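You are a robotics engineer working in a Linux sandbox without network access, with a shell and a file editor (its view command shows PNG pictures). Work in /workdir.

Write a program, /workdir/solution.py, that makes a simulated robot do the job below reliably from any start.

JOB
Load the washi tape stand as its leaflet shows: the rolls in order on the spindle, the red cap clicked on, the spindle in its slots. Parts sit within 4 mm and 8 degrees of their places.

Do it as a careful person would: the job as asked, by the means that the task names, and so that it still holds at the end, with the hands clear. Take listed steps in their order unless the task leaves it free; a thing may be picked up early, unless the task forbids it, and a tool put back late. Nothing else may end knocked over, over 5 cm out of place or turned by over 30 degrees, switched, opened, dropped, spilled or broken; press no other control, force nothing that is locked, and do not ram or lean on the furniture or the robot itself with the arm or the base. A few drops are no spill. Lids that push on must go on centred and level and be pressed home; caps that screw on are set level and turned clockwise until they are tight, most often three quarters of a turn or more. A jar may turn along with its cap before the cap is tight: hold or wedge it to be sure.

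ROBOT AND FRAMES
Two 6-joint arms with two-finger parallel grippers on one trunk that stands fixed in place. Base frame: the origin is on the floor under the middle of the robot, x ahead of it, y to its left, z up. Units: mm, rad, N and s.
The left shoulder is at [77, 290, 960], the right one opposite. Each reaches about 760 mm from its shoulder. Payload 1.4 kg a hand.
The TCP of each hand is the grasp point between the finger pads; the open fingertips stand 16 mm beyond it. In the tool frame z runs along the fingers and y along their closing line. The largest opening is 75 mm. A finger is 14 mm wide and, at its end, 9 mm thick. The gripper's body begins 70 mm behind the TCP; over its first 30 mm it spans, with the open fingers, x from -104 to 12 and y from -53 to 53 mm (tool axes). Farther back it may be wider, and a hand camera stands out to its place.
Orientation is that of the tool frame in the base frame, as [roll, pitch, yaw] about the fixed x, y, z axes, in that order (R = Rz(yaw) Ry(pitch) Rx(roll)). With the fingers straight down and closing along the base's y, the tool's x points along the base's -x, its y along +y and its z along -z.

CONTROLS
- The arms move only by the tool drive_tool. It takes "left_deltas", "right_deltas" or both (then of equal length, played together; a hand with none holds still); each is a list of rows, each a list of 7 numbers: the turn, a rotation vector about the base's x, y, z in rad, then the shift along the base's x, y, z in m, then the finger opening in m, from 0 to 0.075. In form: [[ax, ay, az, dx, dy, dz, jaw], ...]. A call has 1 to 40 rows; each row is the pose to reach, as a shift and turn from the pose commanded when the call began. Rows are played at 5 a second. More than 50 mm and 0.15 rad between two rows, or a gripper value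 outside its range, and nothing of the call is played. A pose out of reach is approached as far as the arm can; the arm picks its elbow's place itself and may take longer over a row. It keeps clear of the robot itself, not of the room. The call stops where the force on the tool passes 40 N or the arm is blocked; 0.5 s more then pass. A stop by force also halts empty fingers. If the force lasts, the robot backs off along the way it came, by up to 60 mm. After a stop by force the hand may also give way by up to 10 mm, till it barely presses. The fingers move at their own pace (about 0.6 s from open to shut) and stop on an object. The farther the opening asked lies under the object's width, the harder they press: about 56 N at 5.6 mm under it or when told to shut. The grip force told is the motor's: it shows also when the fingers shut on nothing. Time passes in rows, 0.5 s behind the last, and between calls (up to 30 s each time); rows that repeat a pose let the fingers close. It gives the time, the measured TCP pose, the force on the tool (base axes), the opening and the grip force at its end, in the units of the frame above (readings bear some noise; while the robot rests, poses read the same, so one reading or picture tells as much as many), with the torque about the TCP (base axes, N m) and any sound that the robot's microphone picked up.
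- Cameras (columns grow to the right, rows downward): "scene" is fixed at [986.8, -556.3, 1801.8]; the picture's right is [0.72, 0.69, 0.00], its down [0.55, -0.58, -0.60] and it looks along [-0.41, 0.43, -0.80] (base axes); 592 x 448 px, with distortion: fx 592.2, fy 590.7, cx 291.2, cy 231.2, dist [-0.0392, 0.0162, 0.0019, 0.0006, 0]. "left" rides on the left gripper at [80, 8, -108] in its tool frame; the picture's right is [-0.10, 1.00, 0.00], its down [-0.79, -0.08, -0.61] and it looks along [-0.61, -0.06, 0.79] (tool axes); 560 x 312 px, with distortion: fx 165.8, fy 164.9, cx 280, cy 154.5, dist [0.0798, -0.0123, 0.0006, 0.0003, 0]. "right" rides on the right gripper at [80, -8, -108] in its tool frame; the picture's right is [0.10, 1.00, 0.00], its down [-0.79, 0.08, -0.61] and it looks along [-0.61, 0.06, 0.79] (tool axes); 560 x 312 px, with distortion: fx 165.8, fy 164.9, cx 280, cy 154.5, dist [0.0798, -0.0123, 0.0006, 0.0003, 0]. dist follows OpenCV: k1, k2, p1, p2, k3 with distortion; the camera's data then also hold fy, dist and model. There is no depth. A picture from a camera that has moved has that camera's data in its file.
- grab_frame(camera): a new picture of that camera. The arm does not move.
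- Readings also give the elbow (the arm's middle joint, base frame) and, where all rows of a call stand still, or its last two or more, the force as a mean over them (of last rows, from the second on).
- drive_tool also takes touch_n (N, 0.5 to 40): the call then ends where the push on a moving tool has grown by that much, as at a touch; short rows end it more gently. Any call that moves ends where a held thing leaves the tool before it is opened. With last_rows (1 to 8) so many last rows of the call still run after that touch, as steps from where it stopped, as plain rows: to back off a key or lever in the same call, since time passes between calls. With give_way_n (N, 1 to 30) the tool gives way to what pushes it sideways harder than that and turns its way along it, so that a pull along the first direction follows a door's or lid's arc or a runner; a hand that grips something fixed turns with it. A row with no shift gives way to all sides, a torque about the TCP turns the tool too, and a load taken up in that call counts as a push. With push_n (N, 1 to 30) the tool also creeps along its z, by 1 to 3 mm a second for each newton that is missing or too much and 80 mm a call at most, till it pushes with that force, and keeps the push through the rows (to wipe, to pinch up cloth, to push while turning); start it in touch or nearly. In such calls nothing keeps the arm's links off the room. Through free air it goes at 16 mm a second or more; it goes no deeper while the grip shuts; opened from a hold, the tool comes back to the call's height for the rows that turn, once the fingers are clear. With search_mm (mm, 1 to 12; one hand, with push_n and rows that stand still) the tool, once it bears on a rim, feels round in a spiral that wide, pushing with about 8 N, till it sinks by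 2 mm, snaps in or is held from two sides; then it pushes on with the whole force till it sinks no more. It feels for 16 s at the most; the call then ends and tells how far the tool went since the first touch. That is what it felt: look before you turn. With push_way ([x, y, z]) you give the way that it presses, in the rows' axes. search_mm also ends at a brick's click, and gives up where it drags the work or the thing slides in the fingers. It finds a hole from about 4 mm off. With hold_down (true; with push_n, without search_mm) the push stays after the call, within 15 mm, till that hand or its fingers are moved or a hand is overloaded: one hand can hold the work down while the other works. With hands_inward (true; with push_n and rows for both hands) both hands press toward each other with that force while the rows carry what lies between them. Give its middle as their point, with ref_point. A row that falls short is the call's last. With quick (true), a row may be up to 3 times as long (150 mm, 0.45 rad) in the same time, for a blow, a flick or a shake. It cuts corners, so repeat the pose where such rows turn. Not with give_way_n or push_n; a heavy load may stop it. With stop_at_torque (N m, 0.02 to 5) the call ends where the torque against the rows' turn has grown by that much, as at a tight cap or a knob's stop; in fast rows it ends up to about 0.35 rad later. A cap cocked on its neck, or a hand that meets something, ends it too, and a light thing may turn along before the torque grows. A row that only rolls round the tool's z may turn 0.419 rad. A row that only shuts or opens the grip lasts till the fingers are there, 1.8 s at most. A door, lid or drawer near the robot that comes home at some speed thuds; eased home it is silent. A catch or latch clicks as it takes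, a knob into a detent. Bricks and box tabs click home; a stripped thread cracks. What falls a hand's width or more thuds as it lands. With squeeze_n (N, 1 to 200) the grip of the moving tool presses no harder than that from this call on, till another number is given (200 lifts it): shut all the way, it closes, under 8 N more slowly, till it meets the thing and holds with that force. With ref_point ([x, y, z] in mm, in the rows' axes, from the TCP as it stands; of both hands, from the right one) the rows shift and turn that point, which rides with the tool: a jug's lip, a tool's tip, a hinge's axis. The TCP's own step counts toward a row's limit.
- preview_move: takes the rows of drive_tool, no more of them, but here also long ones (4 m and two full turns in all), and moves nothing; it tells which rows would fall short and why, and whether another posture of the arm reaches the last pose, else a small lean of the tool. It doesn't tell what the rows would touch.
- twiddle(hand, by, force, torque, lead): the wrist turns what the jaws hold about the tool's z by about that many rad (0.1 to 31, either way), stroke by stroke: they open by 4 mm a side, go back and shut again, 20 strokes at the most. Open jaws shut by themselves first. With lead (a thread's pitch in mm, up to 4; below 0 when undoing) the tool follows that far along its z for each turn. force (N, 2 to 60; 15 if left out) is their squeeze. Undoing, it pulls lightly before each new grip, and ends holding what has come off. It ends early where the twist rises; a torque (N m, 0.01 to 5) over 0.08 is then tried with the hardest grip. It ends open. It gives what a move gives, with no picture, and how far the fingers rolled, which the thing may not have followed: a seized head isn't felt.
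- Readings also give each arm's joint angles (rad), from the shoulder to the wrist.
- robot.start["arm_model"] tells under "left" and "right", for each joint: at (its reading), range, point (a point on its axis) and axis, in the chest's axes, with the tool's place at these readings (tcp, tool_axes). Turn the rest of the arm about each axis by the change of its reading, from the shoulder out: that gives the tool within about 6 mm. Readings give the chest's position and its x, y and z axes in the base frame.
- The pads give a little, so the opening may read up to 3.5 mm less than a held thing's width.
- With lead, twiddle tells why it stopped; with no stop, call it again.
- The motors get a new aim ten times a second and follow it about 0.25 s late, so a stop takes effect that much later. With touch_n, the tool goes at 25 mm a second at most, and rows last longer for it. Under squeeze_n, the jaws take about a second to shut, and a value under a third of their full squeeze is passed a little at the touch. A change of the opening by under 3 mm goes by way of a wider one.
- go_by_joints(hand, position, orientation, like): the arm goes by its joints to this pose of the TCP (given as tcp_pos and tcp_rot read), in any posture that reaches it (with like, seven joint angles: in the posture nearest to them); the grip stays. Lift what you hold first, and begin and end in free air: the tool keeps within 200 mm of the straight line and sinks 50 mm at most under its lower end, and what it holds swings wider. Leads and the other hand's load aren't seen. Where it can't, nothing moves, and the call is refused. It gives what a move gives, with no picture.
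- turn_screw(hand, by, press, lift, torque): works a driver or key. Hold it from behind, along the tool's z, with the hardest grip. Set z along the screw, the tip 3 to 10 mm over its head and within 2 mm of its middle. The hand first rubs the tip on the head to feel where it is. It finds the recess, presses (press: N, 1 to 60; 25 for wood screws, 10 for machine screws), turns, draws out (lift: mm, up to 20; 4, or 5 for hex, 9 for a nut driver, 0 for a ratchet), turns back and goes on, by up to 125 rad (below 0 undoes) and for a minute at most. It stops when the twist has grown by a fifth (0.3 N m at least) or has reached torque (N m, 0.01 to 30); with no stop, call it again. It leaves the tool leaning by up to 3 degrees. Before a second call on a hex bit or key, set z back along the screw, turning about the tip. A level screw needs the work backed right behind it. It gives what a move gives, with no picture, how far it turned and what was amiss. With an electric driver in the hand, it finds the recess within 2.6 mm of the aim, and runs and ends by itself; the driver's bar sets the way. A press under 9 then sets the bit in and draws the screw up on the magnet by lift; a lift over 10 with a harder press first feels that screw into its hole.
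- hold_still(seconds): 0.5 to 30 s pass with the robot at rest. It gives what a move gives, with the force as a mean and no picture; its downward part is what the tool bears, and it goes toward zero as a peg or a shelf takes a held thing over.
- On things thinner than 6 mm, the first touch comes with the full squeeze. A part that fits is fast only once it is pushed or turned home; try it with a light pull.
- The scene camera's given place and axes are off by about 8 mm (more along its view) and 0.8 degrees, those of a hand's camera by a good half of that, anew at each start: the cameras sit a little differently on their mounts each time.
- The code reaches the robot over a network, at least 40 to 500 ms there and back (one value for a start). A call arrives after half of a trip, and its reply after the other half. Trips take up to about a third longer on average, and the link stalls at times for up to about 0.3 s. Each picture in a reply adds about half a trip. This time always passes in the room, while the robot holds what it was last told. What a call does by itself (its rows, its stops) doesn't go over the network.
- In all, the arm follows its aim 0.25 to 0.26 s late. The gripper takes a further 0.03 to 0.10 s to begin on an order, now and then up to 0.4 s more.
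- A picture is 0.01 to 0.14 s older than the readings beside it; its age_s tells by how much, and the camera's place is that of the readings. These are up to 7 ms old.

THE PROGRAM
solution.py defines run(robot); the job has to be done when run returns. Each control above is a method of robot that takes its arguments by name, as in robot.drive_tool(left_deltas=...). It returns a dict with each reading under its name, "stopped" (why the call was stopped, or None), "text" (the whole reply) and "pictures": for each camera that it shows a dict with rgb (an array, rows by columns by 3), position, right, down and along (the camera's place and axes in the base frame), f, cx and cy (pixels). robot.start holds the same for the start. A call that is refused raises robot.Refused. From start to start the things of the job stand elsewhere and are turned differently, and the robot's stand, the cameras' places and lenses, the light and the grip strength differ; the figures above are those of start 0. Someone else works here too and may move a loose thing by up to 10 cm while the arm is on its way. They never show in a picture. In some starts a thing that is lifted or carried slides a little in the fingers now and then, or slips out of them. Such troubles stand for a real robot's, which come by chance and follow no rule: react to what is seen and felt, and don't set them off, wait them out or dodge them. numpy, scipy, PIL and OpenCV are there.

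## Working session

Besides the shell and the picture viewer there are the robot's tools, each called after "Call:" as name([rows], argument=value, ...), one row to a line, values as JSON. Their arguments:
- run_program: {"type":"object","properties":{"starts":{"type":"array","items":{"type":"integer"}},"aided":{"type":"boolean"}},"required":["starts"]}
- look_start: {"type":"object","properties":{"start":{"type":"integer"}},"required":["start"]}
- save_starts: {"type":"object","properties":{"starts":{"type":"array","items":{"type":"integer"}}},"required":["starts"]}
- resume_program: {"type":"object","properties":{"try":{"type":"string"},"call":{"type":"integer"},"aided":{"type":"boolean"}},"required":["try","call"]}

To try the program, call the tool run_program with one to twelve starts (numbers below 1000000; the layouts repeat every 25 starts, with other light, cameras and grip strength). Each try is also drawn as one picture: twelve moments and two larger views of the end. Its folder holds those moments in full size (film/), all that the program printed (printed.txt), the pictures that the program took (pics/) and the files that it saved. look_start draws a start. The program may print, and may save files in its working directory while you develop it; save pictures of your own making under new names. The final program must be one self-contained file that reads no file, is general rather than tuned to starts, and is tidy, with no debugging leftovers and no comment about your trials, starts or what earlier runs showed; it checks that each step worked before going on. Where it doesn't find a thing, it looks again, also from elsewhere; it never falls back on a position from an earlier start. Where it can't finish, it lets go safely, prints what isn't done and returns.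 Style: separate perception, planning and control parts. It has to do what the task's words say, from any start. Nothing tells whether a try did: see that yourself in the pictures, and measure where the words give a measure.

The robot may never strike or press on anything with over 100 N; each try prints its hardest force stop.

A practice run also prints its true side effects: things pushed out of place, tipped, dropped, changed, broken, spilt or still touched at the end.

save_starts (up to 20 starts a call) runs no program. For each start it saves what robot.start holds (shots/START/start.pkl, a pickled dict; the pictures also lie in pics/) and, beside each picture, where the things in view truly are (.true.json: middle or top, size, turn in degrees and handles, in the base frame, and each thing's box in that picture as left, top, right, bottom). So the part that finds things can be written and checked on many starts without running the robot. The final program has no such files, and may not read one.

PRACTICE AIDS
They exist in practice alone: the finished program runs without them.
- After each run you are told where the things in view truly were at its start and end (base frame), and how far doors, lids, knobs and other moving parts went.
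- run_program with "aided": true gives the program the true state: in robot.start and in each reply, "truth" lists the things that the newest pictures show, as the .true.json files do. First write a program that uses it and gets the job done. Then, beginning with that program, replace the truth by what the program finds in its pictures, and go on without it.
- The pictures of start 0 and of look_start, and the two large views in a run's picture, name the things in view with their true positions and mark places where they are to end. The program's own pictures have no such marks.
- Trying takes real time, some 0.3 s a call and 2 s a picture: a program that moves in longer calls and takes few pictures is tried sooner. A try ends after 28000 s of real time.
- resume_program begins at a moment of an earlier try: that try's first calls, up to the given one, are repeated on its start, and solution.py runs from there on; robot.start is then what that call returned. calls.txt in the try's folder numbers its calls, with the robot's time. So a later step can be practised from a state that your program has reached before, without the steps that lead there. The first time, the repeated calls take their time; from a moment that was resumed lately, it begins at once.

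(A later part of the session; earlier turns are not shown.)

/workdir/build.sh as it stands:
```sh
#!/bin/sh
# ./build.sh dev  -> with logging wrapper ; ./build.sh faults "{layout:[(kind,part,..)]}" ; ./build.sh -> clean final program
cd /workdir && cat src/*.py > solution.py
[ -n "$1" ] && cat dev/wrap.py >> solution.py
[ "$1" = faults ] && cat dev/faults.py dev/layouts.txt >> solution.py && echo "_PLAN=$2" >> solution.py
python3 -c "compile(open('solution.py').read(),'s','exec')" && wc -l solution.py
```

View /workdir/runs/030_start126/film.png

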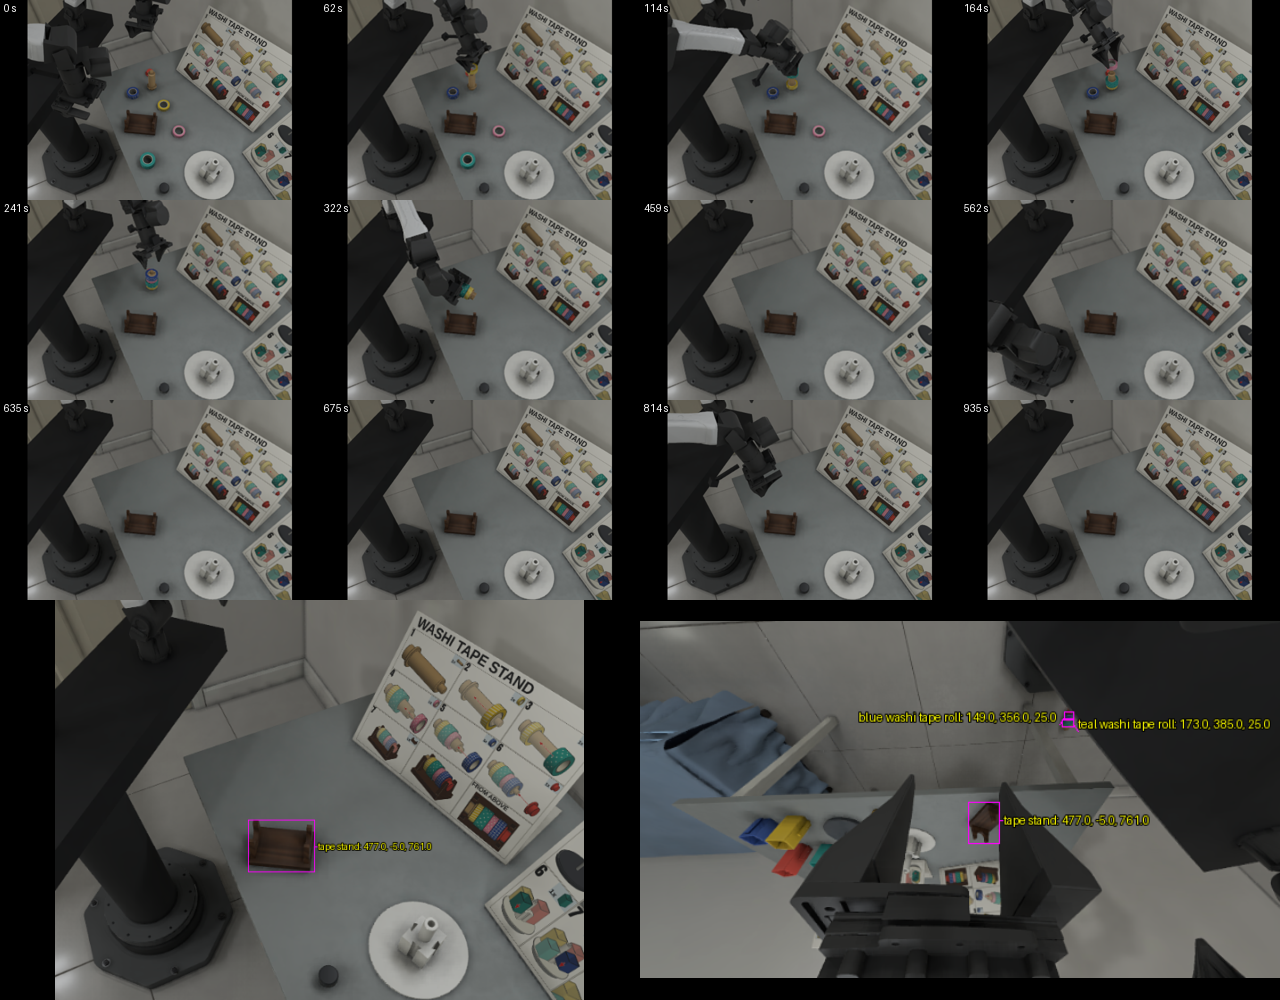

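```bash
cd /workdir; cat dev/tr.sh; for s in 119 130 126 121 128 122 127; do echo == $s; grep -n "SETBACK\|FAULT\|PLAN" runs/030_start$s/trace.txt | cut -c1-170; done
```

```text
#!/bin/sh
# tr.sh run from to
awk -v a=$2 -v b=$3 '{ i=substr($1,2)+0; if (i>=a && i<=b) print }' /workdir/runs/$1/trace.txt | sed 's/ F \[.*//' | cut -c1-${4:-190}
== 119
2:[0] PLAN yellow pick 0.4 right 20 [ 480. -127.  730.] [ 480. -127.  730.] 
13:[10] PLAN yellow deliver 0.2 right 20 [ 474. -126.  754.] [337.  82. 765.] 
26:[22] PLAN teal pick 0.4 right 35 [600. -71. 730.] [600. -71. 730.] 
36:[31] PLAN teal deliver 0.0 right 35 [599. -73. 753.] [336.  83. 764.] 
38:[32] FAULT drop teal [601. -72. 849.]
42:[34] SETBACK the right arm did not get there: injected drop
48:[38] PLAN teal pick 0.4 right 35 [600. -72. 730.] [600. -72. 730.] 
58:[47] PLAN teal deliver 0.0 right 34 [601. -73. 753.] [336.  84. 764.] 
70:[58] PLAN pink pick 1.7 left 46 [663.  68. 730.] [663.  68. 730.] 
81:[68] PLAN pink deliver 0.2 left 45 [665.  66. 753.] [338.  82. 789.] 
90:[76] SETBACK the pink did not go over the spindle
96:[81] PLAN pink deliver 0.6 left 45 [347.  74. 864.] [338.  82. 789.] 
108:[93] PLAN blue pick 0.7 left 20 [468.  -9. 730.] [468.  -9. 730.] 
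118:[103] PLAN blue deliver 0.2 left 20 [467.  -8. 754.] [338.  83. 804.] 
130:[115] PLAN cap pick 0.1 left 20 [542.  63. 730.] [542.  63. 730.] 
140:[124] PLAN cap deliver 0.1 left 20 [542.  64. 754.] [338.  83. 825.] 
157:[141] PLAN spindle pick 0.8 left -40 [338.  83. 730.] [338.  83. 730.] 
167:[151] PLAN spindle deliver 0.1 left -40 [339.  81. 753.] [ 363. -135.  776.] 
== 130
2:[0] PLAN yellow pick 0.3 right 28 [479.  50. 730.] [479.  50. 730.] 
13:[12] PLAN yellow deliver 0.0 right 28 [493.  57. 755.] [514. -46. 765.] 
15:[13] SETBACK the right arm did not get there: stopped in row 10 (right hand): the held thing left the tool; the commanded pose is now the measured one
21:[17] PLAN yellow pick 0.3 right 28 [498.  66. 730.] [498.  66. 730.] 
30:[28] SETBACK the right arm did not get there: stopped in row 6 (right hand): the held thing left the tool; the commanded pose is now the measured one
37:[33] PLAN yellow pick 0.3 right 28 [498.  67. 730.] [498.  67. 730.] 
47:[43] PLAN yellow deliver 0.0 right 28 [499.  68. 756.] [513. -44. 765.] 
62:[61] PLAN teal pick 0.4 left 35 [581.  30. 729.] [581.  30. 729.] 
73:[71] PLAN teal deliver 0.0 left 35 [575.  37. 752.] [510. -39. 763.] 
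88:[89] PLAN pink pick 2.6 left 46 [686.  91. 730.] [686.  91. 730.] 
105:[107] PLAN pink deliver 1.1 left 45 [689.  92. 767.] [508. -37. 789.] 
114:[117] SETBACK the pink did not go over the spindle
120:[122] PLAN pink deliver 1.9 left 45 [513. -38. 862.] [508. -37. 788.] 
135:[144] SETBACK the pink did not go over the spindle
141:[149] PLAN pink deliver 2.3 left 45 [514. -42. 860.] [508. -37. 788.] 
162:[179] PLAN blue pick 2.0 left 41 [570. 173. 729.] [570. 173. 729.] 
172:[190] PLAN blue deliver 1.1 left 41 [570. 169. 755.] [509. -36. 804.] 
174:[191] FAULT drop blue [508. -36. 871.]
177:[193] SETBACK the left arm did not get there: injected drop
183:[197] PLAN blue pick 1.0 right 20 [506. -37. 818.] [506. -37. 818.] 
194:[209] PLAN blue deliver 0.6 right 20 [507. -38. 845.] [507. -37. 803.] 
207:[222] PLAN cap pick 0.4 right 20 [402.  38. 729.] [402.  38. 729.] 
211:[224] SETBACK the cap moved
217:[229] PLAN cap pick 0.9 right 28 [496.  71. 730.] [496.  71. 730.] 
227:[238] PLAN cap deliver 0.8 right 29 [495.  70. 754.] [508. -37. 825.] 
229:[239] SETBACK the right arm did not get there: stopped in row 15 (right hand): the held thing left the tool; the commanded pose is now the measured one
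235:[243] PLAN cap pick 1.1 right 28 [500.  76. 730.] [500.  76. 730.] 
245:[255] PLAN cap deliver 0.9 right 29 [500.  77. 755.] [508. -37. 825.] 
264:[275] PLAN spindle pick 1.5 left -40 [508. -38. 730.] [508. -38. 730.] 
275:[287] PLAN spindle deliver 0.1 left -40 [505. -39. 751.] [512. 255. 774.] 
== 126
2:[0] PLAN yellow pick 0.3 left 28 [530. 100. 730.] [530. 100. 730.] 
13:[10] PLAN yellow deliver 0.0 left 28 [535.  99. 756.] [457. 173. 765.] 
26:[24] PLAN teal pick 1.1 right 46 [ 553. -143.  730.] [ 553. -143.  730.] 
37:[34] PLAN teal deliver 0.0 right 45 [ 553. -144.  752.] [455. 174. 764.] 
50:[46] PLAN pink pick 2.4 left 46 [623.   3. 730.] [623.   3. 730.] 
68:[63] PLAN pink deliver 0.1 left 46 [622.   6. 753.] [453. 175. 789.] 
83:[80] PLAN blue pick 1.0 left 5 [390. 117. 730.] [390. 117. 730.] 
87:[82] SETBACK the blue moved
93:[87] PLAN blue pick 0.8 left 28 [369. 198. 730.] [369. 198. 730.] 
103:[96] PLAN blue deliver 1.3 left 28 [370. 198. 756.] [453. 175. 804.] 
116:[108] PLAN cap pick 0.6 left 5 [417. 249. 730.] [417. 249. 730.] 
126:[117] PLAN cap deliver 0.1 left 8 [417. 248. 755.] [452. 175. 824.] 
143:[133] PLAN spindle pick 0.9 left -40 [452. 175. 730.] [452. 175. 730.] 
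153:[142] PLAN spindle deliver 0.3 left -41 [454. 171. 755.] [529.   1. 775.] 
155:[144] FAULT drop spindle [517.  38. 850.]
160:[146] SETBACK the left arm did not get there: injected drop
216:[167] SETBACK can't find the spindle
287:[196] SETBACK can't find the spindle
356:[223] SETBACK can't find the spindle
== 121
2:[0] PLAN yellow pick 0.3 left 28 [469. 207. 730.] [469. 207. 730.] 
13:[10] PLAN yellow deliver 0.0 left 28 [469. 204. 755.] [347.  78. 765.] 
28:[25] PLAN teal pick 0.0 left 20 [398. -68. 730.] [398. -68. 730.] 
38:[35] PLAN teal deliver 0.0 left 21 [397. -66. 753.] [350.  76. 764.] 
52:[50] PLAN pink pick 0.6 left 20 [541. 136. 730.] [541. 136. 730.] 
62:[59] PLAN pink deliver 0.3 left 21 [537. 137. 753.] [349.  77. 790.] 
75:[73] PLAN blue pick 2.8 left 50 [652. -10. 730.] [652. -10. 730.] 
85:[84] PLAN blue deliver 0.3 left 50 [653.  -9. 754.] [348.  77. 805.] 
99:[99] PLAN cap pick 0.0 left 12 [433.  60. 730.] [433.  60. 730.] 
109:[109] PLAN cap deliver 0.1 left 12 [431.  60. 755.] [347.  76. 825.] 
111:[110] FAULT drop cap [431.  60. 852.]
115:[112] SETBACK the left arm did not get there: injected drop
121:[116] PLAN cap pick 0.0 left 12 [431.  59. 730.] [431.  59. 730.] 
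131:[126] PLAN cap deliver 0.1 left 12 [430.  59. 756.] [348.  76. 825.] 
148:[143] PLAN spindle pick 0.3 left -40 [347.  76. 731.] [347.  76. 731.] 
158:[153] PLAN spindle deliver 0.0 left -41 [348.  78. 754.] [580. -76. 775.] 
160:[154] SETBACK the left arm did not get there: stopped in row 39 (left hand): the held thing left the tool; the commanded pose is now the measured one
166:[158] PLAN spindle pick 0.7 right 90 [ 474. -237.  758.] [ 474. -237.  758.] 
177:[170] PLAN spindle deliver 0.4 right 92 [ 473. -235.  781.] [502.   4. 775.] 
== 128
2:[0] PLAN yellow pick 0.3 left 28 [398. 207. 730.] [398. 207. 730.] 
7:[3] SETBACK the yellow moved
13:[8] PLAN yellow pick 0.3 left 28 [430. 249. 730.] [430. 249. 730.] 
23:[18] PLAN yellow deliver 0.0 left 28 [426. 251. 755.] [488. 189. 765.] 
36:[32] PLAN teal pick 0.0 left 20 [371.  42. 730.] [371.  42. 730.] 
46:[41] PLAN teal deliver 0.0 left 20 [369.  43. 754.] [486. 189. 764.] 
48:[42] SETBACK the left arm did not get there: stopped in row 13 (left hand): the held thing left the tool; the commanded pose is now the measured one
54:[46] PLAN teal pick 0.0 left 20 [371.  39. 730.] [371.  39. 730.] 
64:[57] PLAN teal deliver 0.0 left 20 [370.  41. 753.] [487. 189. 764.] 
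76:[70] PLAN pink pick 0.6 left 12 [311. 107. 730.] [311. 107. 730.] 
86:[79] PLAN pink deliver 1.0 left 13 [311. 108. 757.] [486. 189. 789.] 
99:[92] PLAN blue pick 0.7 left 12 [244. 185. 730.] [244. 185. 730.] 
109:[101] PLAN blue deliver 0.7 left 12 [245. 185. 758.] [485. 190. 804.] 
123:[114] PLAN cap pick 0.0 left 12 [322. 260. 730.] [322. 260. 730.] 
133:[123] PLAN cap deliver 0.1 left 13 [323. 261. 756.] [485. 191. 824.] 
150:[138] PLAN spindle pick 1.0 left -40 [484. 190. 729.] [484. 190. 729.] 
160:[149] PLAN spindle deliver 0.0 left -40 [484. 192. 752.] [552. -18. 775.] 
== 122
2:[0] PLAN yellow pick 0.3 right 28 [385. 113. 730.] [385. 113. 730.] 
13:[10] PLAN yellow deliver 0.0 right 28 [382. 112. 754.] [526. -86. 765.] 
26:[22] PLAN teal pick 0.1 right 20 [425.  22. 730.] [425.  22. 730.] 
40:[31] PLAN teal deliver 0.1 right 21 [422.  22. 754.] [525. -86. 764.] 
45:[34] SETBACK the stand moved
50:[38] PLAN teal deliver 0.1 right 21 [526. -89. 860.] [526. -89. 764.] 
63:[52] PLAN pink pick 1.4 left 41 [421. 240. 730.] [421. 240. 730.] 
81:[70] PLAN pink deliver 0.7 left 41 [430. 237. 759.] [527. -92. 789.] 
83:[71] FAULT drop pink [434. 236. 798.]
86:[73] SETBACK the left arm did not get there: injected drop
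92:[77] PLAN pink pick 1.8 left 41 [433. 236. 730.] [433. 236. 730.] 
109:[93] PLAN pink deliver 1.2 left 41 [437. 235. 758.] [528. -93. 789.] 
122:[107] PLAN blue pick 1.2 right 35 [331. 203. 730.] [331. 203. 730.] 
133:[119] PLAN blue deliver 0.2 right 34 [332. 203. 752.] [528. -94. 804.] 
146:[133] PLAN cap pick 0.1 right 20 [278. 119. 730.] [278. 119. 730.] 
156:[142] PLAN cap deliver 0.1 right 21 [279. 120. 755.] [528. -94. 824.] 
175:[160] PLAN spindle pick 2.2 right -40 [528. -95. 730.] [528. -95. 730.] 
197:[185] SETBACK the right arm did not get there: the fingers won't come down round the spindle
202:[189] PLAN spindle pick 2.9 right 50 [527. -95. 730.] [527. -95. 730.] 
212:[200] PLAN spindle set down 2.9 right 50 [527. -96. 751.] [385. 113. 730.] 
219:[206] PLAN spindle pick 0.9 right -46 [387. 113. 730.] [387. 113. 730.] 
229:[217] PLAN spindle deliver 0.0 right -45 [387. 113. 753.] [617.  41. 775.] 
== 127
2:[0] PLAN yellow pick 0.3 left 28 [ 345. -183.  730.] [ 345. -183.  730.] 
8:[3] SETBACK the yellow moved
14:[8] PLAN yellow pick 0.3 left 28 [ 408. -106.  730.] [ 408. -106.  730.] 
24:[18] PLAN yellow deliver 0.0 left 27 [ 407. -106.  752.] [563. 161. 765.] 
37:[32] PLAN teal pick 0.2 left 28 [362. -56. 730.] [362. -56. 730.] 
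47:[42] PLAN teal deliver 0.0 left 28 [361. -54. 753.] [562. 162. 764.] 
60:[56] PLAN pink pick 0.7 left 28 [360.  47. 730.] [360.  47. 730.] 
70:[66] PLAN pink deliver 0.4 left 28 [361.  47. 754.] [562. 165. 789.] 
83:[80] PLAN blue pick 0.8 left 28 [479.  48. 730.] [479.  48. 730.] 
93:[89] PLAN blue deliver 0.4 left 28 [481.  51. 753.] [565. 167. 804.] 
108:[107] PLAN cap pick 0.5 left 20 [421. 126. 730.] [421. 126. 730.] 
118:[118] PLAN cap deliver 0.2 left 22 [421. 125. 756.] [563. 166. 825.] 
120:[119] FAULT drop cap [425. 124. 795.]
123:[121] SETBACK the left arm did not get there: injected drop
130:[126] PLAN cap pick 0.4 left 20 [423. 123. 730.] [423. 123. 730.] 
140:[135] PLAN cap deliver 0.2 left 21 [422. 121. 755.] [563. 166. 825.] 
163:[164] PLAN spindle pick 1.0 left -46 [564. 165. 730.] [564. 165. 730.] 
185:[190] SETBACK the left arm did not get there: the fingers won't come down round the spindle
190:[194] PLAN spindle pick 1.0 left -46 [565. 165. 730.] [565. 165. 730.] 
207:[213] PLAN spindle deliver 0.1 left -45 [561. 169. 751.] [422. 217. 775.] 
```

```bash
cd /workdir; dev/tr.sh 030_start119 68 93 200; echo; dev/tr.sh 030_start130 107 178 200
```

```text
[68]   look left  pi82 | pink-spindle [326.5 -16.  -23.2] tilt 2 grip 45 [ 9. -1. 21.] TRUE [324. -10. -22.] tilt 0/0
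[68] PLAN pink deliver 0.2 left 45 [665.  66. 753.] [338.  82. 789.] 
[69]   travel left 2 [332.  86. 885.] miss [ 0.3 -1.4  2.1] [-0.2 -0.1 -0.3]
[71]   look left  st88 sp59 ca81 te98 pi70 bl71 | pink-spindle [-0.3 -1.4 86.5] tilt 1 grip 44 [ 8. -0. 21.] TRUE [-3.  1. 88.] tilt 1/0
[71]   look scene st91 sp70 ca97 ye61 te91 pi83 bl97 | pink-spindle [-1.2 -0.6 87. ] tilt 1 grip 44 [ 9. -0. 21.] TRUE [-3.  1. 88.] tilt 1/0
[72]   settle miss [ 0.5 -0.   0.5] [-0.1 -0.1  0.2]
[73]   look left  st83 sp57 ca92 ye0!0.1 te97 pi85 bl92 | pink-spindle [ 0.9  0.2 65.1] tilt 1 grip 45 [ 9. -0. 20.] TRUE [ 0.  2. 66.] tilt 2/0
[74]   glide miss [ 2.7 -3.2  4.4] [-0.9 -0.8  0.1]
[75]   glide miss [ 6.1 -5.5  7.5] [-1.4 -1.8 -0.2]
[76]   look left  st76 sp38 ca90 ye27!0.3 te16!1.0 pi76 bl77 | pink-spindle [ 6.6 -5.9 46.8] tilt 3 grip 44 [ 9. -0. 21.] TRUE [ 1.  0. 47.] tilt 1/6
[76] SETBACK the pink did not go over the spindle
[78]   glide miss [ 3.5 -2.   4.4] [-0.6 -0.7  0. ]
[81]   look scene st91 sp69 ca97 ye57 te91 pi80 bl97 | pink-spindle [ 9.9 -7.5 88. ] tilt 4 grip 44 [ 9. -0. 20.] TRUE [ 8. -6. 88.] tilt 2/0
[81]   look left  st89 sp63 ca82 te96 pi80 bl71 | pink-spindle [ 9.3 -7.7 87.2] tilt 4 grip 45 [ 9. -0. 20.] TRUE [ 8. -6. 88.] tilt 2/0
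[81]   look right st67 sp53 ca82 ye38 te82 pi0!0.1 bl58 | pink-spindle [ 9.3 -7.7 87.3] tilt 4 grip 45 [ 9. -0. 20.] TRUE [ 8. -6. 88.] tilt 2/0
[81] SURVEY st(352, -81, 761) sp(337, 82, 783) ca(541, 62, 738) bl(467, -8, 739) lost 
[81] PLAN pink deliver 0.6 left 45 [347.  74. 864.] [338.  82. 789.] 
[82]   travel left 4 [337.  90. 882.] miss [ 0.4 -0.2 -0. ] [ 0.   0.1 -0.3]
[84]   look left  st86 sp66 ca98 te97 pi69 bl93 | pink-spindle [ 0.7  1.8 84.7] tilt 2 grip 46 [11. -0. 19.] TRUE [ 1.  2. 86.] tilt 2/0
[84]   look scene st90 sp68 ca97 ye58 te92 pi75 bl97 | pink-spindle [ 0.7  1.9 84.8] tilt 2 grip 46 [11. -0. 19.] TRUE [ 1.  2. 86.] tilt 2/0
[86]   settle miss [-0.5  0.6  0.1] [0.1 0.  0.1]
[87]   look left  st77 sp66 ca86 ye0!0.1 te97 pi66 bl95 | pink-spindle [-0.2  1.3 65.1] tilt 0 grip 46 [11. -0. 18.] TRUE [ 1.  1. 66.] tilt 1/0
[88]   glide miss [-0.1  0.5 -0.8] [0.  0.1 0.1]
[89]   look left  st62!0.1 sp32!0.3 ca70 ye73 te94 pi71 bl94 | pink-spindle [ 0.1  1.3 42.7] tilt 0 grip 46 [11. -0. 18.] TRUE [ 1.  1. 44.] tilt 1/0
[90]   glide miss [-0.   0.5 -0.1] [0.2 0.  0.1]
[91]   jaw 57 57.1
[92]   glide miss [ 2.  -0.8  2.5] [-0.3 -0.7 -0. ]
[93]   look left  st83 sp63 ca95!0.1 te76 pi93 bl92
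[93] PLAN blue pick 0.7 left 20 [468.  -9. 730.] [468.  -9. 730.] 

[107]   look left  pi80 | pink-spindle [180.3 129.5  -8.8] tilt 3 grip 45 [ 8. -0. 17.] TRUE [185. 123.  -9.] tilt 2/0
[107] PLAN pink deliver 1.1 left 45 [689.  92. 767.] [508. -37. 789.] 
[108]   travel left 4 [505. -37. 881.] miss [ 2.4 -3.6  3.1] [-0.6 -0.3  0.1]
[110]   look left  sp56 ye0!0.3 te93 pi72 | pink-spindle [ 0.6  1.6 83.9] tilt 0 grip 45 [ 8. -0. 17.] TRUE [ 0.  3. 85.] tilt 1/0
[110]   look scene sp63 ca96 ye30!0.3 te91 pi80 bl82 | pink-spindle [-0.1  2.2 84.3] tilt 0 grip 45 [ 8. -0. 16.] TRUE [ 0.  3. 85.] tilt 1/0
[113]   settle miss [ 0.4 -0.6  1.1] [-0.1 -0.2  0.1]
[114]   look left  sp68 ye76 te94 pi73 | pink-spindle [ 0.3 -0.7 66. ] tilt 0 grip 45 [ 8. -0. 16.] TRUE [ 0.  0. 67.] tilt 1/0
[115]   glide miss [ 2.2 -0.7  3.7] [-0.4 -0.3  0.2]
[116]   glide miss [ 4.8 -2.   8.1] [-0.7 -1.1  0.1]
[117]   look left  sp67 ye84 te81 pi72 | pink-spindle [ 4.8 -1.6 46.6] tilt 2 grip 45 [ 8. -0. 17.] TRUE [ 4. -1. 48.] tilt 0/2
[117] SETBACK the pink did not go over the spindle
[119]   glide miss [0.8 0.7 3.7] [-0.4 -0.4  0.1]
[122]   look scene sp63 ca95 ye48 te91 pi78 bl84 | pink-spindle [ 5.1  0.  85.7] tilt 2 grip 45 [ 8. -0. 16.] TRUE [ 5. -2. 87.] tilt 1/0
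[122]   look left  sp76 te95 pi69 | pink-spindle [ 4.7 -1.  86.9] tilt 2 grip 45 [ 8.  0. 16.] TRUE [ 5. -2. 87.] tilt 1/0
[122]   look right sp46 ye21!0.5 te75 pi82 bl0!0.1 | pink-spindle [ 4.7 -1.1 86.8] tilt 2 grip 45 [ 8.  0. 16.] TRUE [ 5. -2. 87.] tilt 1/0
[122] SURVEY st(462, 283, 760) sp(507, -36, 782) ca(401, 37, 738) bl(569, 171, 740) lost 
[122] PLAN pink deliver 1.9 left 45 [513. -38. 862.] [508. -37. 788.] 
[123]   travel left 4 [506. -34. 878.] miss [-0.9 -2.6  0.2] [ 0.1  0.2 -0. ]
[125]   look left  sp69 ye0!0.2 te97 pi70 | pink-spindle [-1.9 -0.9 84.7] tilt 2 grip 46 [ 9.  0. 15.] TRUE [-2. -4. 85.] tilt 3/0
[125]   look scene st79 sp58 ca96 ye39 te90 pi88 bl80 | pink-spindle [-1.9 -2.4 84.1] tilt 2 grip 46 [ 9.  0. 16.] TRUE [-2. -4. 85.] tilt 3/0
[128]   settle miss [ 0.8 -2.4  0. ] [0.2 0.1 0.1]
[129]   look left  sp62 ye79 te93 pi78 | pink-spindle [ 2.5  0.1 65.3] tilt 1 grip 44 [ 9.  0. 15.] TRUE [ 3. -1. 66.] tilt 1/0
[132]   settle miss [-0.5  2.2 -2.6] [-0.1  0.  -0. ]
[133]   look left  sp57 ye88 te95 pi78 | pink-spindle [-0.5  2.9 62.6] tilt 0 grip 44 [ 9.  0. 15.] TRUE [ 0.  1. 62.] tilt 3/0
[136]   settle miss [-2.   0.5 -0.5] [ 0.1  0.2 -0.1]
[137]   look left  sp60 ye74 te97 pi75 | pink-spindle [-1.9  1.2 64.8] tilt 0 grip 44 [ 9.  0. 15.] TRUE [-1. -2. 64.] tilt 2/0
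[140]   settle miss [ 1.4  0.3 -4. ] [0.3 0.3 0.1]
[141]   look left  sp55 ye77 te94 pi73 | pink-spindle [ 1.   0.9 60.5] tilt 0 grip 44 [ 9.  0. 14.] TRUE [ 2. -2. 60.] tilt 2/0
[142]   glide miss [ 3.6 -0.8  6.1] [-0.3 -0.6  0. ]
[143]   glide miss [ 6.4 -4.  10.4] [-1.3 -1.5 -0.2]
[144]   look left  sp63 ye71 te92 pi68 | pink-spindle [ 6.1 -3.3 50.1] tilt 2 grip 44 [10. -0. 14.] TRUE [ 6. -6. 49.] tilt 2/1
[144] SETBACK the pink did not go over the spindle
[146]   glide miss [-0.3  0.5  4. ] [-0.2 -0.5  0.1]
[149]   look scene st77 sp57 ca96 ye48 te91 pi88 bl85 | pink-spindle [ 5.4 -4.2 84.3] tilt 3 grip 44 [ 9. -0. 15.] TRUE [ 5. -6. 86.] tilt 2/0
[149]   look left  sp77 te96 pi76 | pink-spindle [ 5.8 -5.  85.4] tilt 3 grip 45 [ 9.  0. 15.] TRUE [ 5. -6. 86.] tilt 2/0
[149]   look right sp50 ye24!0.4 te75 pi67 bl0!0.1 | pink-spindle [ 5.7 -5.4 85.2] tilt 3 grip 45 [ 9.  0. 15.] TRUE [ 5. -6. 86.] tilt 2/0
[149] SURVEY st(463, 283, 760) sp(508, -36, 782) ca(402, 36, 738) bl(569, 171, 740) lost 
[149] PLAN pink deliver 2.3 left 45 [514. -42. 860.] [508. -37. 788.] 
[150]   travel left 4 [503. -40. 878.] miss [-1.2 -1.9  1.1] [-0.4  0.1  0.1]
[152]   look left  st68 sp76 ye0!0.2 te90 pi79 bl88 | pink-spindle [-0.5 -5.7 84.3] tilt 1 grip 45 [ 9. -0. 16.] TRUE [ 0. -5. 84.] tilt 2/0
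[152]   look scene st83!0.1 sp57 ca96 ye48 te91 pi85 bl82 | pink-spindle [ 0.4 -5.5 84.1] tilt 1 grip 45 [ 8. -0. 17.] TRUE [ 0. -5. 84.] tilt 2/0
[155]   settle miss [ 1.8 -1.8  1.4] [-0.6 -0.3 -0.1]
[156]   look left  st70 sp78 ye73 te95 pi80 bl92 | pink-spindle [ 2.  -1.1 66.1] tilt 1 grip 45 [ 8. -0. 17.] TRUE [ 2. -1. 66.] tilt 1/0
[159]   settle miss [-1.  -1.9  1.6] [-0.2 -0.  -0.1]
[160]   look left  st70 sp74 ye81 te95 pi80 bl91 | pink-spindle [-1.4 -1.9 66.3] tilt 0 grip 45 [ 9. -0. 16.] TRUE [-1. -1. 67.] tilt 1/0
[163]   settle miss [-2.2  0.8 -2.9] [0.4 0.6 0.1]
[164]   look left  st71 sp72 ye74 te91 pi79 bl89 | pink-spindle [-2.3  0.9 62.1] tilt 1 grip 45 [ 8. -0. 16.] TRUE [-2.  2. 62.] tilt 1/0
[167]   settle miss [-1.3  3.5 -1.4] [0.2 0.3 0. ]
[168]   look left  st69 sp77 ye84 te95 pi80 bl92 | pink-spindle [-1.7  3.8 63.5] tilt 1 grip 45 [ 9. -0. 16.] TRUE [-1.  5. 64.] tilt 1/0
[171]   settle miss [ 1.8 -0.1  1.3] [-0.1 -0.2  0. ]
[172]   look left  st68 sp76 ye66 te96 pi79 bl95 | pink-spindle [ 1.9 -0.4 66.2] tilt 0 grip 45 [ 9. -0. 16.] TRUE [ 2.  0. 67.] tilt 1/0
[173]   glide miss [ 1.3 -1.3  3.6] [-0.1 -0.6 -0.1]
[174]   glide miss [ 1.4 -0.2  4. ] [-0.2 -0.5  0.1]
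[175]   look left  st67 sp64 ye86 te93 pi84 bl61 | pink-spindle [ 0.5 -1.  43.3] tilt 1 grip 45 [ 9. -0. 16.] TRUE [ 1. -1. 43.] tilt 1/0
[176]   glide miss [-0.6 -1.9  2.2] [-0.2 -0.2 -0.2]
[177]   jaw 57 57.7
[178]   glide miss [0.2 0.  2.5] [-0.2 -0.1 -0.1]
```

```bash
cd /workdir; ./build.sh; cp -r src src_bak9; cp solution.py solution_clean_v1.py.txt; tail -5 solution.py; grep -c "truth\|_LOG" solution.py; df -h . | tail -1
```

```text
2402 solution.py
        print("Not done:", ", ".join(left) or "the last check, with the hands clear")


def run(robot):
    Job(robot).run()
0
/dev/vda        252G  4.7G   77G   6% /
```

Call:
run_program(starts=[200,201,202,203,204,205,206,207,208,209,210,211], aided=false)

```text
start 200: the program ran to its end; ended at 424 s after 196 calls; force stops 0; side effects: none; picture: runs/031_start200/film.png
truly, at the start (base frame, mm): tape stand middle [509.0, -90.0, 761.0], turned 178.0 degrees; tape spindle middle [476.0, 54.0, 783.0], turned 178.0 degrees; yellow washi tape roll middle [597.0, 11.0, 737.0], turned -17.0 degrees; teal washi tape roll middle [689.0, -110.0, 742.0], turned 11.0 degrees; pink washi tape roll middle [342.0, 104.0, 737.0], turned -126.0 degrees; blue washi tape roll middle [374.0, -152.0, 740.0], turned 57.0 degrees; spindle cap middle [367.0, -20.0, 739.0], turned 53.0 degrees; tape stand leaflet middle [588.0, 284.0, 863.0], turned -11.0 degrees
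truly, at the end (base frame, mm): tape stand middle [509.0, -90.0, 761.0], turned 178.0 degrees; tape spindle middle [513.0, -89.0, 776.0], turned 88.0 degrees; yellow washi tape roll middle [541.0, -91.0, 775.0], turned -91.0 degrees; teal washi tape roll middle [520.0, -90.0, 775.0], turned -92.0 degrees; pink washi tape roll middle [499.0, -89.0, 775.0], turned -87.0 degrees; blue washi tape roll middle [482.0, -88.0, 775.0], turned 88.0 degrees; spindle cap middle [463.0, -88.0, 776.0], turned 88.0 degrees; tape stand leaflet middle [588.0, 284.0, 863.0], turned -11.0 degrees
Setback: the blue did not go over the spindle
Done: the rolls and the cap are on the spindle, and it lies in the stand.

start 201: the program ran to its end; ended at 355 s after 146 calls; force stops 0; side effects: none; picture: runs/031_start201/film.png
truly, at the start (base frame, mm): tape stand middle [477.0, -5.0, 761.0], turned 13.0 degrees; tape spindle middle [453.0, 179.0, 783.0], turned 52.0 degrees; yellow washi tape roll middle [531.0, 105.0, 737.0], turned -133.0 degrees; teal washi tape roll middle [553.0, -135.0, 742.0], turned 77.0 degrees; pink washi tape roll middle [622.0, 12.0, 737.0], turned 117.0 degrees; blue washi tape roll middle [391.0, 120.0, 740.0], turned -97.0 degrees; spindle cap middle [417.0, 252.0, 739.0], turned -104.0 degrees; carousel knob middle [636.0, -205.0, 743.0], turned -45.0 degrees
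truly, at the end (base frame, mm): tape stand middle [477.0, -5.0, 761.0], turned 13.0 degrees; tape spindle middle [480.0, -5.0, 776.0], turned 103.0 degrees; yellow washi tape roll middle [507.0, 2.0, 775.0], turned -77.0 degrees; teal washi tape roll middle [486.0, -3.0, 775.0], turned -77.0 degrees; pink washi tape roll middle [467.0, -8.0, 775.0], turned -77.0 degrees; blue washi tape roll middle [450.0, -12.0, 775.0], turned 103.0 degrees; spindle cap middle [431.0, -16.0, 776.0], turned 103.0 degrees
Done: the rolls and the cap are on the spindle, and it lies in the stand.

start 202: the program ran to its end; ended at 333 s after 138 calls; force stops 0; side effects: none; picture: runs/031_start202/film.png
truly, at the start (base frame, mm): tape stand middle [364.0, 209.0, 761.0], turned -175.0 degrees; tape spindle middle [559.0, 161.0, 783.0], turned 142.0 degrees; yellow washi tape roll middle [348.0, -184.0, 737.0], turned 150.0 degrees; teal washi tape roll middle [358.0, -55.0, 742.0], turned 25.0 degrees; pink washi tape roll middle [357.0, 48.0, 737.0], turned -42.0 degrees; blue washi tape roll middle [476.0, 48.0, 740.0], turned -165.0 degrees; spindle cap middle [417.0, 123.0, 739.0], turned 156.0 degrees; carousel knob middle [355.0, -245.0, 743.0], turned -90.0 degrees; bearing ring middle [350.0, -325.0, 734.0], turned -90.0 degrees; carousel turntable middle [515.0, -265.0, 786.0], turned -70.0 degrees; tape stand leaflet middle [744.0, 38.0, 863.0], turned -90.0 degrees
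truly, at the end (base frame, mm): tape stand middle [364.0, 209.0, 761.0], turned -175.0 degrees; tape spindle middle [368.0, 210.0, 776.0], turned -85.0 degrees; yellow washi tape roll middle [395.0, 212.0, 775.0], turned -85.0 degrees; teal washi tape roll middle [375.0, 210.0, 775.0], turned 95.0 degrees; pink washi tape roll middle [354.0, 209.0, 775.0], turned 95.0 degrees; blue washi tape roll middle [336.0, 207.0, 775.0], turned -85.0 degrees; spindle cap middle [317.0, 206.0, 776.0], turned -85.0 degrees; bearing ring middle [350.0, -325.0, 734.0], turned -90.0 degrees; carousel knob middle [355.0, -245.0, 743.0], turned -90.0 degrees; carousel foot middle [430.0, -460.0, 805.0], turned -90.0 degrees; carousel turntable middle [515.0, -265.0, 786.0], turned -70.0 degrees; yellow pen cup middle [370.0, -582.0, 774.0], turned -98.0 degrees
Done: the rolls and the cap are on the spindle, and it lies in the stand.

start 203: the program ran to its end; ended at 396 s after 203 calls; force stops 0; side effects: none; picture: runs/031_start203/film.png
truly, at the start (base frame, mm): tape stand middle [525.0, 16.0, 761.0], turned -44.0 degrees; tape spindle middle [502.0, 186.0, 783.0], turned -69.0 degrees; yellow washi tape roll middle [405.0, 209.0, 737.0], turned -1.0 degrees; teal washi tape roll middle [383.0, 41.0, 742.0], turned 175.0 degrees; pink washi tape roll middle [326.0, 107.0, 737.0], turned 78.0 degrees; blue washi tape roll middle [261.0, 186.0, 740.0], turned 77.0 degrees; spindle cap middle [341.0, 260.0, 739.0], turned -136.0 degrees; tape stand leaflet middle [653.0, 333.0, 863.0], turned -45.0 degrees; carousel knob middle [601.0, -170.0, 743.0], turned -45.0 degrees
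truly, at the end (base frame, mm): tape stand middle [525.0, 16.0, 761.0], turned -44.0 degrees; tape spindle middle [528.0, 13.0, 776.0], turned 46.0 degrees; yellow washi tape roll middle [548.0, -6.0, 775.0], turned 46.0 degrees; teal washi tape roll middle [532.0, 8.0, 775.0], turned -134.0 degrees; pink washi tape roll middle [517.0, 22.0, 775.0], turned -134.0 degrees; blue washi tape roll middle [505.0, 35.0, 775.0], turned -134.0 degrees; spindle cap middle [491.0, 48.0, 776.0], turned -134.0 degrees; tape stand leaflet middle [653.0, 333.0, 863.0], turned -45.0 degrees
Setback: the pink moved
Setback: the left arm did not get there: stopped in row 6 (left hand): the held thing left the tool; the commanded pose is now the measured one
Done: the rolls and the cap are on the spindle, and it lies in the stand.

start 204: the program ran to its end; ended at 428 s after 195 calls; force stops 0; side effects: none; picture: runs/031_start204/film.png
truly, at the start (base frame, mm): tape stand middle [457.0, 90.0, 761.0], turned -15.0 degrees; tape spindle middle [526.0, -164.0, 783.0], turned -155.0 degrees; yellow washi tape roll middle [600.0, 108.0, 737.0], turned 124.0 degrees; teal washi tape roll middle [384.0, -92.0, 742.0], turned 145.0 degrees; pink washi tape roll middle [573.0, -101.0, 737.0], turned 167.0 degrees; blue washi tape roll middle [329.0, 51.0, 740.0], turned 40.0 degrees; spindle cap middle [407.0, 215.0, 739.0], turned 123.0 degrees; tape stand leaflet middle [717.0, 225.0, 863.0], turned -42.0 degrees; carousel knob middle [636.0, -276.0, 743.0], turned -45.0 degrees
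truly, at the end (base frame, mm): tape stand middle [457.0, 90.0, 761.0], turned -15.0 degrees; tape spindle middle [461.0, 88.0, 776.0], turned -105.0 degrees; yellow washi tape roll middle [487.0, 82.0, 775.0], turned 75.0 degrees; teal washi tape roll middle [467.0, 87.0, 775.0], turned -105.0 degrees; pink washi tape roll middle [447.0, 92.0, 775.0], turned -105.0 degrees; blue washi tape roll middle [430.0, 96.0, 775.0], turned 75.0 degrees; spindle cap middle [412.0, 101.0, 776.0], turned 75.0 degrees
Done: the rolls and the cap are on the spindle, and it lies in the stand.

start 205: the program ran to its end; ended at 411 s after 181 calls; force stops 0; side effects: none; picture: runs/031_start205/film.png
truly, at the start (base frame, mm): tape stand middle [464.0, 260.0, 761.0], turned 147.0 degrees; tape spindle middle [495.0, -61.0, 783.0], turned -127.0 degrees; yellow washi tape roll middle [475.0, 43.0, 737.0], turned 77.0 degrees; teal washi tape roll middle [564.0, 11.0, 742.0], turned -162.0 degrees; pink washi tape roll middle [675.0, 63.0, 737.0], turned 100.0 degrees; blue washi tape roll middle [565.0, 143.0, 740.0], turned -109.0 degrees; spindle cap middle [393.0, 17.0, 739.0], turned -104.0 degrees
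truly, at the end (base frame, mm): tape stand middle [464.0, 260.0, 761.0], turned 147.0 degrees; tape spindle middle [467.0, 258.0, 776.0], turned 57.0 degrees; yellow washi tape roll middle [490.0, 243.0, 775.0], turned -123.0 degrees; teal washi tape roll middle [472.0, 254.0, 775.0], turned -123.0 degrees; pink washi tape roll middle [455.0, 265.0, 775.0], turned -123.0 degrees; blue washi tape roll middle [440.0, 275.0, 775.0], turned 57.0 degrees; spindle cap middle [424.0, 286.0, 776.0], turned 57.0 degrees
Done: the rolls and the cap are on the spindle, and it lies in the stand.

start 206: the program ran to its end; ended at 314 s after 149 calls; force stops 0; side effects: none; picture: runs/031_start206/film.png
truly, at the start (base frame, mm): tape stand middle [474.0, 72.0, 761.0], turned -179.0 degrees; tape spindle middle [372.0, 4.0, 783.0], turned -87.0 degrees; yellow washi tape roll middle [632.0, 75.0, 737.0], turned -52.0 degrees; teal washi tape roll middle [519.0, -102.0, 742.0], turned 122.0 degrees; pink washi tape roll middle [577.0, 134.0, 737.0], turned 49.0 degrees; blue washi tape roll middle [511.0, 206.0, 740.0], turned 139.0 degrees; spindle cap middle [316.0, 218.0, 739.0], turned -36.0 degrees; tape stand leaflet middle [703.0, 310.0, 863.0], turned -51.0 degrees
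truly, at the end (base frame, mm): tape stand middle [474.0, 72.0, 761.0], turned -179.0 degrees; tape spindle middle [477.0, 72.0, 776.0], turned 91.0 degrees; yellow washi tape roll middle [505.0, 73.0, 775.0], turned 91.0 degrees; teal washi tape roll middle [485.0, 72.0, 775.0], turned -89.0 degrees; pink washi tape roll middle [464.0, 72.0, 775.0], turned -89.0 degrees; blue washi tape roll middle [446.0, 71.0, 775.0], turned -89.0 degrees; spindle cap middle [427.0, 71.0, 776.0], turned 91.0 degrees
Done: the rolls and the cap are on the spindle, and it lies in the stand.

start 207: the program ran to its end; ended at 538 s after 207 calls; force stops 0; side effects: none; picture: runs/031_start207/film.png
truly, at the start (base frame, mm): tape stand middle [473.0, -34.0, 761.0], turned -90.0 degrees; tape spindle middle [466.0, 112.0, 783.0], turned 179.0 degrees; yellow washi tape roll middle [379.0, -153.0, 737.0], turned 113.0 degrees; teal washi tape roll middle [574.0, -151.0, 742.0], turned 85.0 degrees; pink washi tape roll middle [555.0, 107.0, 737.0], turned -99.0 degrees; blue washi tape roll middle [426.0, 197.0, 740.0], turned -47.0 degrees; spindle cap middle [382.0, 77.0, 739.0], turned 88.0 degrees; carousel knob middle [405.0, -295.0, 743.0], turned -90.0 degrees; bearing ring middle [400.0, -375.0, 734.0], turned -90.0 degrees; carousel turntable middle [565.0, -315.0, 786.0], turned -70.0 degrees; carousel foot middle [480.0, -510.0, 805.0], turned -90.0 degrees
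truly, at the end (base frame, mm): tape stand middle [473.0, -34.0, 761.0], turned -90.0 degrees; tape spindle middle [473.0, -37.0, 776.0], turned 0.0 degrees; yellow washi tape roll middle [473.0, -65.0, 775.0], turned 1.0 degrees; teal washi tape roll middle [473.0, -44.0, 775.0], turned 1.0 degrees; pink washi tape roll middle [473.0, -23.0, 775.0], turned -180.0 degrees; blue washi tape roll middle [473.0, -6.0, 775.0], turned -180.0 degrees; spindle cap middle [472.0, 13.0, 776.0], turned -180.0 degrees; carousel knob middle [405.0, -295.0, 743.0], turned -90.0 degrees; bearing ring middle [400.0, -375.0, 734.0], turned -90.0 degrees; carousel foot middle [480.0, -510.0, 805.0], turned -90.0 degrees; carousel turntable middle [565.0, -315.0, 786.0], turned -70.0 degrees; yellow pen cup middle [420.0, -632.0, 774.0], turned -98.0 degrees
Setback: the left arm did not get there: stopped in row 6 (left hand): the held thing left the tool; the commanded pose is now the measured one
Setback: the left arm did not get there: stopped in row 11 (left hand): the held thing left the tool; the commanded pose is now the measured one
Done: the rolls and the cap are on the spindle, and it lies in the stand.

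start 208: the program ran to its end; ended at 418 s after 201 calls; force stops 0; side effects: none; picture: runs/031_start208/film.png
truly, at the start (base frame, mm): tape stand middle [513.0, 42.0, 761.0], turned -126.0 degrees; tape spindle middle [340.0, 42.0, 783.0], turned -16.0 degrees; yellow washi tape roll middle [606.0, -2.0, 737.0], turned 164.0 degrees; teal washi tape roll middle [448.0, -109.0, 742.0], turned 150.0 degrees; pink washi tape roll middle [524.0, -149.0, 737.0], turned -144.0 degrees; blue washi tape roll middle [433.0, 126.0, 740.0], turned -179.0 degrees; spindle cap middle [542.0, 181.0, 739.0], turned 26.0 degrees
truly, at the end (base frame, mm): tape stand middle [422.0, 6.0, 761.0], turned -126.0 degrees; tape spindle middle [424.0, 8.0, 776.0], turned -37.0 degrees; yellow washi tape roll middle [440.0, 31.0, 775.0], turned 144.0 degrees; teal washi tape roll middle [428.0, 14.0, 775.0], turned -36.0 degrees; pink washi tape roll middle [416.0, -4.0, 775.0], turned 144.0 degrees; blue washi tape roll middle [405.0, -17.0, 775.0], turned 144.0 degrees; spindle cap middle [394.0, -33.0, 776.0], turned -37.0 degrees
Setback: the stand moved
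Done: the rolls and the cap are on the spindle, and it lies in the stand.

start 209: the program ran to its end; ended at 577 s after 225 calls; force stops 0; side effects: none; picture: runs/031_start209/film.png
truly, at the start (base frame, mm): tape stand middle [517.0, -63.0, 761.0], turned -119.0 degrees; tape spindle middle [401.0, -2.0, 783.0], turned -89.0 degrees; yellow washi tape roll middle [690.0, -7.0, 737.0], turned -7.0 degrees; teal washi tape roll middle [571.0, -227.0, 742.0], turned 26.0 degrees; pink washi tape roll middle [543.0, 124.0, 737.0], turned 21.0 degrees; blue washi tape roll middle [317.0, 55.0, 740.0], turned 69.0 degrees; spindle cap middle [407.0, 99.0, 739.0], turned -172.0 degrees; carousel knob middle [636.0, -276.0, 743.0], turned -45.0 degrees
truly, at the end (base frame, mm): tape stand middle [517.0, -63.0, 761.0], turned -119.0 degrees; tape spindle middle [518.0, -60.0, 776.0], turned 150.0 degrees; yellow washi tape roll middle [532.0, -36.0, 775.0], turned -30.0 degrees; teal washi tape roll middle [522.0, -55.0, 775.0], turned -29.0 degrees; pink washi tape roll middle [512.0, -73.0, 775.0], turned -30.0 degrees; blue washi tape roll middle [503.0, -88.0, 775.0], turned -30.0 degrees; spindle cap middle [493.0, -104.0, 776.0], turned -29.0 degrees
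Setback: the cap did not go over the spindle
Done: the rolls and the cap are on the spindle, and it lies in the stand.

start 210: the program ran to its end; ended at 427 s after 173 calls; force stops 0; side effects: none; picture: runs/031_start210/film.png
truly, at the start (base frame, mm): tape stand middle [545.0, 152.0, 761.0], turned -43.0 degrees; tape spindle middle [433.0, 55.0, 783.0], turned -180.0 degrees; yellow washi tape roll middle [636.0, 50.0, 737.0], turned -90.0 degrees; teal washi tape roll middle [524.0, 17.0, 742.0], turned -148.0 degrees; pink washi tape roll middle [538.0, -89.0, 737.0], turned -13.0 degrees; blue washi tape roll middle [377.0, 167.0, 740.0], turned -29.0 degrees; spindle cap middle [514.0, 270.0, 739.0], turned -131.0 degrees; carousel knob middle [636.0, -205.0, 743.0], turned -45.0 degrees; tape stand leaflet middle [702.0, 321.0, 863.0], turned -38.0 degrees
truly, at the end (base frame, mm): tape stand middle [545.0, 152.0, 761.0], turned -43.0 degrees; tape spindle middle [547.0, 150.0, 776.0], turned -133.0 degrees; yellow washi tape roll middle [567.0, 130.0, 775.0], turned 47.0 degrees; teal washi tape roll middle [552.0, 145.0, 775.0], turned 47.0 degrees; pink washi tape roll middle [537.0, 159.0, 775.0], turned 47.0 degrees; blue washi tape roll middle [524.0, 171.0, 775.0], turned 47.0 degrees; spindle cap middle [510.0, 184.0, 776.0], turned -133.0 degrees
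Setback: the yellow moved
Done: the rolls and the cap are on the spindle, and it lies in the stand.

start 211: the program ran to its end; ended at 533 s after 262 calls; force stops 0; side effects: none; picture: runs/031_start211/film.png
truly, at the start (base frame, mm): tape stand middle [497.0, 20.0, 761.0], turned -127.0 degrees; tape spindle middle [507.0, -108.0, 783.0], turned 135.0 degrees; yellow washi tape roll middle [677.0, 48.0, 737.0], turned 64.0 degrees; teal washi tape roll middle [570.0, -166.0, 742.0], turned -15.0 degrees; pink washi tape roll middle [328.0, 116.0, 737.0], turned 41.0 degrees; blue washi tape roll middle [532.0, 160.0, 740.0], turned -39.0 degrees; spindle cap middle [389.0, 54.0, 739.0], turned -84.0 degrees; tape stand leaflet middle [711.0, 261.0, 863.0], turned -39.0 degrees
truly, at the end (base frame, mm): tape stand middle [497.0, 20.0, 761.0], turned -127.0 degrees; tape spindle middle [495.0, 17.0, 776.0], turned 143.0 degrees; yellow washi tape roll middle [479.0, -4.0, 775.0], turned 143.0 degrees; teal washi tape roll middle [492.0, 12.0, 775.0], turned 143.0 degrees; pink washi tape roll middle [504.0, 28.0, 775.0], turned 144.0 degrees; blue washi tape roll middle [514.0, 42.0, 775.0], turned -37.0 degrees; spindle cap middle [526.0, 57.0, 776.0], turned -37.0 degrees
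Setback: the yellow moved
Setback: the yellow did not go over the spindle
Done: the rolls and the cap are on the spindle, and it lies in the stand.
```

```bash
cd /workdir; ls runs/031_start204 runs/031_start204/film | head -30; cat > dev/measure.py <<'EOF'
import numpy as np
# stand xy, heading ; spindle, yellow, teal, pink, blue, cap (xy) as reported at the end of each try
def report(E):
    nominal=np.array([2.75,31.75,11.75,-8.25,-25.75,-47.25])
    for s,(st,h,*p) in E.items():
        a=np.array([np.cos(np.radians(h)),np.sin(np.radians(h))]); d=np.array(p,float)-st
        if d[1]@a<0: a=-a
        along,across=d@a,d@np.array([-a[1],a[0]])
        print(s,'along-nominal',(along-nominal).round(1),'across',across.round(1),'spindle-cap %.1f'%(along[0]-along[-1]))
EOF
python3 - <<'EOF'
import sys; sys.path.insert(0,'dev')
from measure import report
report({
200:((509,-90),178,(513,-89),(541,-91),(520,-90),(499,-89),(482,-88),(463,-88)),
201:((477,-5),13,(480,-5),(507,2),(486,-3),(467,-8),(450,-12),(431,-16)),
202:((364,209),-175,(368,210),(395,212),(375,210),(354,209),(336,207),(317,206)),
203:((525,16),-44,(528,13),(548,-6),(532,8),(517,22),(505,35),(491,48)),
204:((457,90),-15,(461,88),(487,82),(467,87),(447,92),(430,96),(412,101)),
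205:((464,260),147,(467,258),(490,243),(472,254),(455,265),(440,275),(424,286)),
206:((474,72),-179,(477,72),(505,73),(485,72),(464,72),(446,71),(427,71)),
207:((473,-34),-90,(473,-37),(473,-65),(473,-44),(473,-23),(473,-6),(472,13)),
208:((422,6),-126,(424,8),(440,31),(428,14),(416,-4),(405,-17),(394,-33)),
209:((517,-63),-119,(518,-60),(532,-36),(522,-55),(512,-73),(503,-88),(493,-104)),
210:((545,152),-43,(547,150),(567,130),(552,145),(537,159),(524,171),(510,184)),
211:((497,20),-127,(495,17),(479,-4),(492,12),(504,28),(514,42),(526,57))})
EOF
```

```text
runs/031_start204:
calls.txt
film
film.png
pics
printed.txt
solution.py

runs/031_start204/film:
00_0s.png
01_44s.png
02_62s.png
03_101s.png
04_122s.png
05_152s.png
06_184s.png
07_234s.png
08_281s.png
09_346s.png
10_399s.png
11_428s.png
200 along-nominal [ 1.2  0.3 -0.8 -1.8 -1.3  1.2] across [1.1 0.1 0.4 0.7 1.1 0.4] spindle-cap 50.0
201 along-nominal [ 0.2 -0.9 -2.5 -2.2 -2.1 -0. ] across [-0.7  0.1 -0.1 -0.7 -0.7 -0.4] spindle-cap 50.2
202 along-nominal [ 1.3 -0.6 -0.7 -1.7 -2.3  0.2] across [0.6 0.3 0.  0.9 0.4 1.1] spindle-cap 51.2
203 along-nominal [ 1.5  0.1 -1.2 -1.7 -1.8  0.6] across [-0.1  0.2 -0.9 -1.2 -0.2 -0.6] spindle-cap 50.9
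204 along-nominal [ 1.6 -0.7 -1.3 -1.9 -1.9  0.9] across [-0.9  0.  -0.3 -0.7 -1.2 -1. ] spindle-cap 50.7
205 along-nominal [ 0.9 -0.7 -1.8 -2.  -2.5 -0.5] across [-0.  -0.1 -0.7 -0.7 -0.5  0. ] spindle-cap 51.3
206 along-nominal [ 0.2 -0.7 -0.8 -1.7 -2.3  0.2] across [-0.1  0.5 -0.2  0.2 -0.5 -0.2] spindle-cap 50.0
207 along-nominal [ 0.2 -0.8 -1.8 -2.8 -2.2  0.2] across [-0. -0. -0.  0.  0. -1.] spindle-cap 50.0
208 along-nominal [ 0.  -0.9 -1.8 -3.4 -2.8 -0.8] across [-0.4  0.1 -0.2 -1.   0.2 -0.3] spindle-cap 50.8
209 along-nominal [ 0.4 -0.9 -2.3 -2.9 -2.9 -0.2] across [ 0.6 -0.  -0.5 -0.5  0.1  1.1] spindle-cap 50.6
210 along-nominal [ 0.1 -0.7 -1.9 -2.4 -2.6 -0.2] across [-0.1 -1.1 -0.3 -0.3 -0.4 -0.5] spindle-cap 50.2
211 along-nominal [ 0.8 -1.8 -2.4 -2.4 -2.1  0.2] across [0.2 0.1 0.8 0.8 0.3 0.9] spindle-cap 50.6
```

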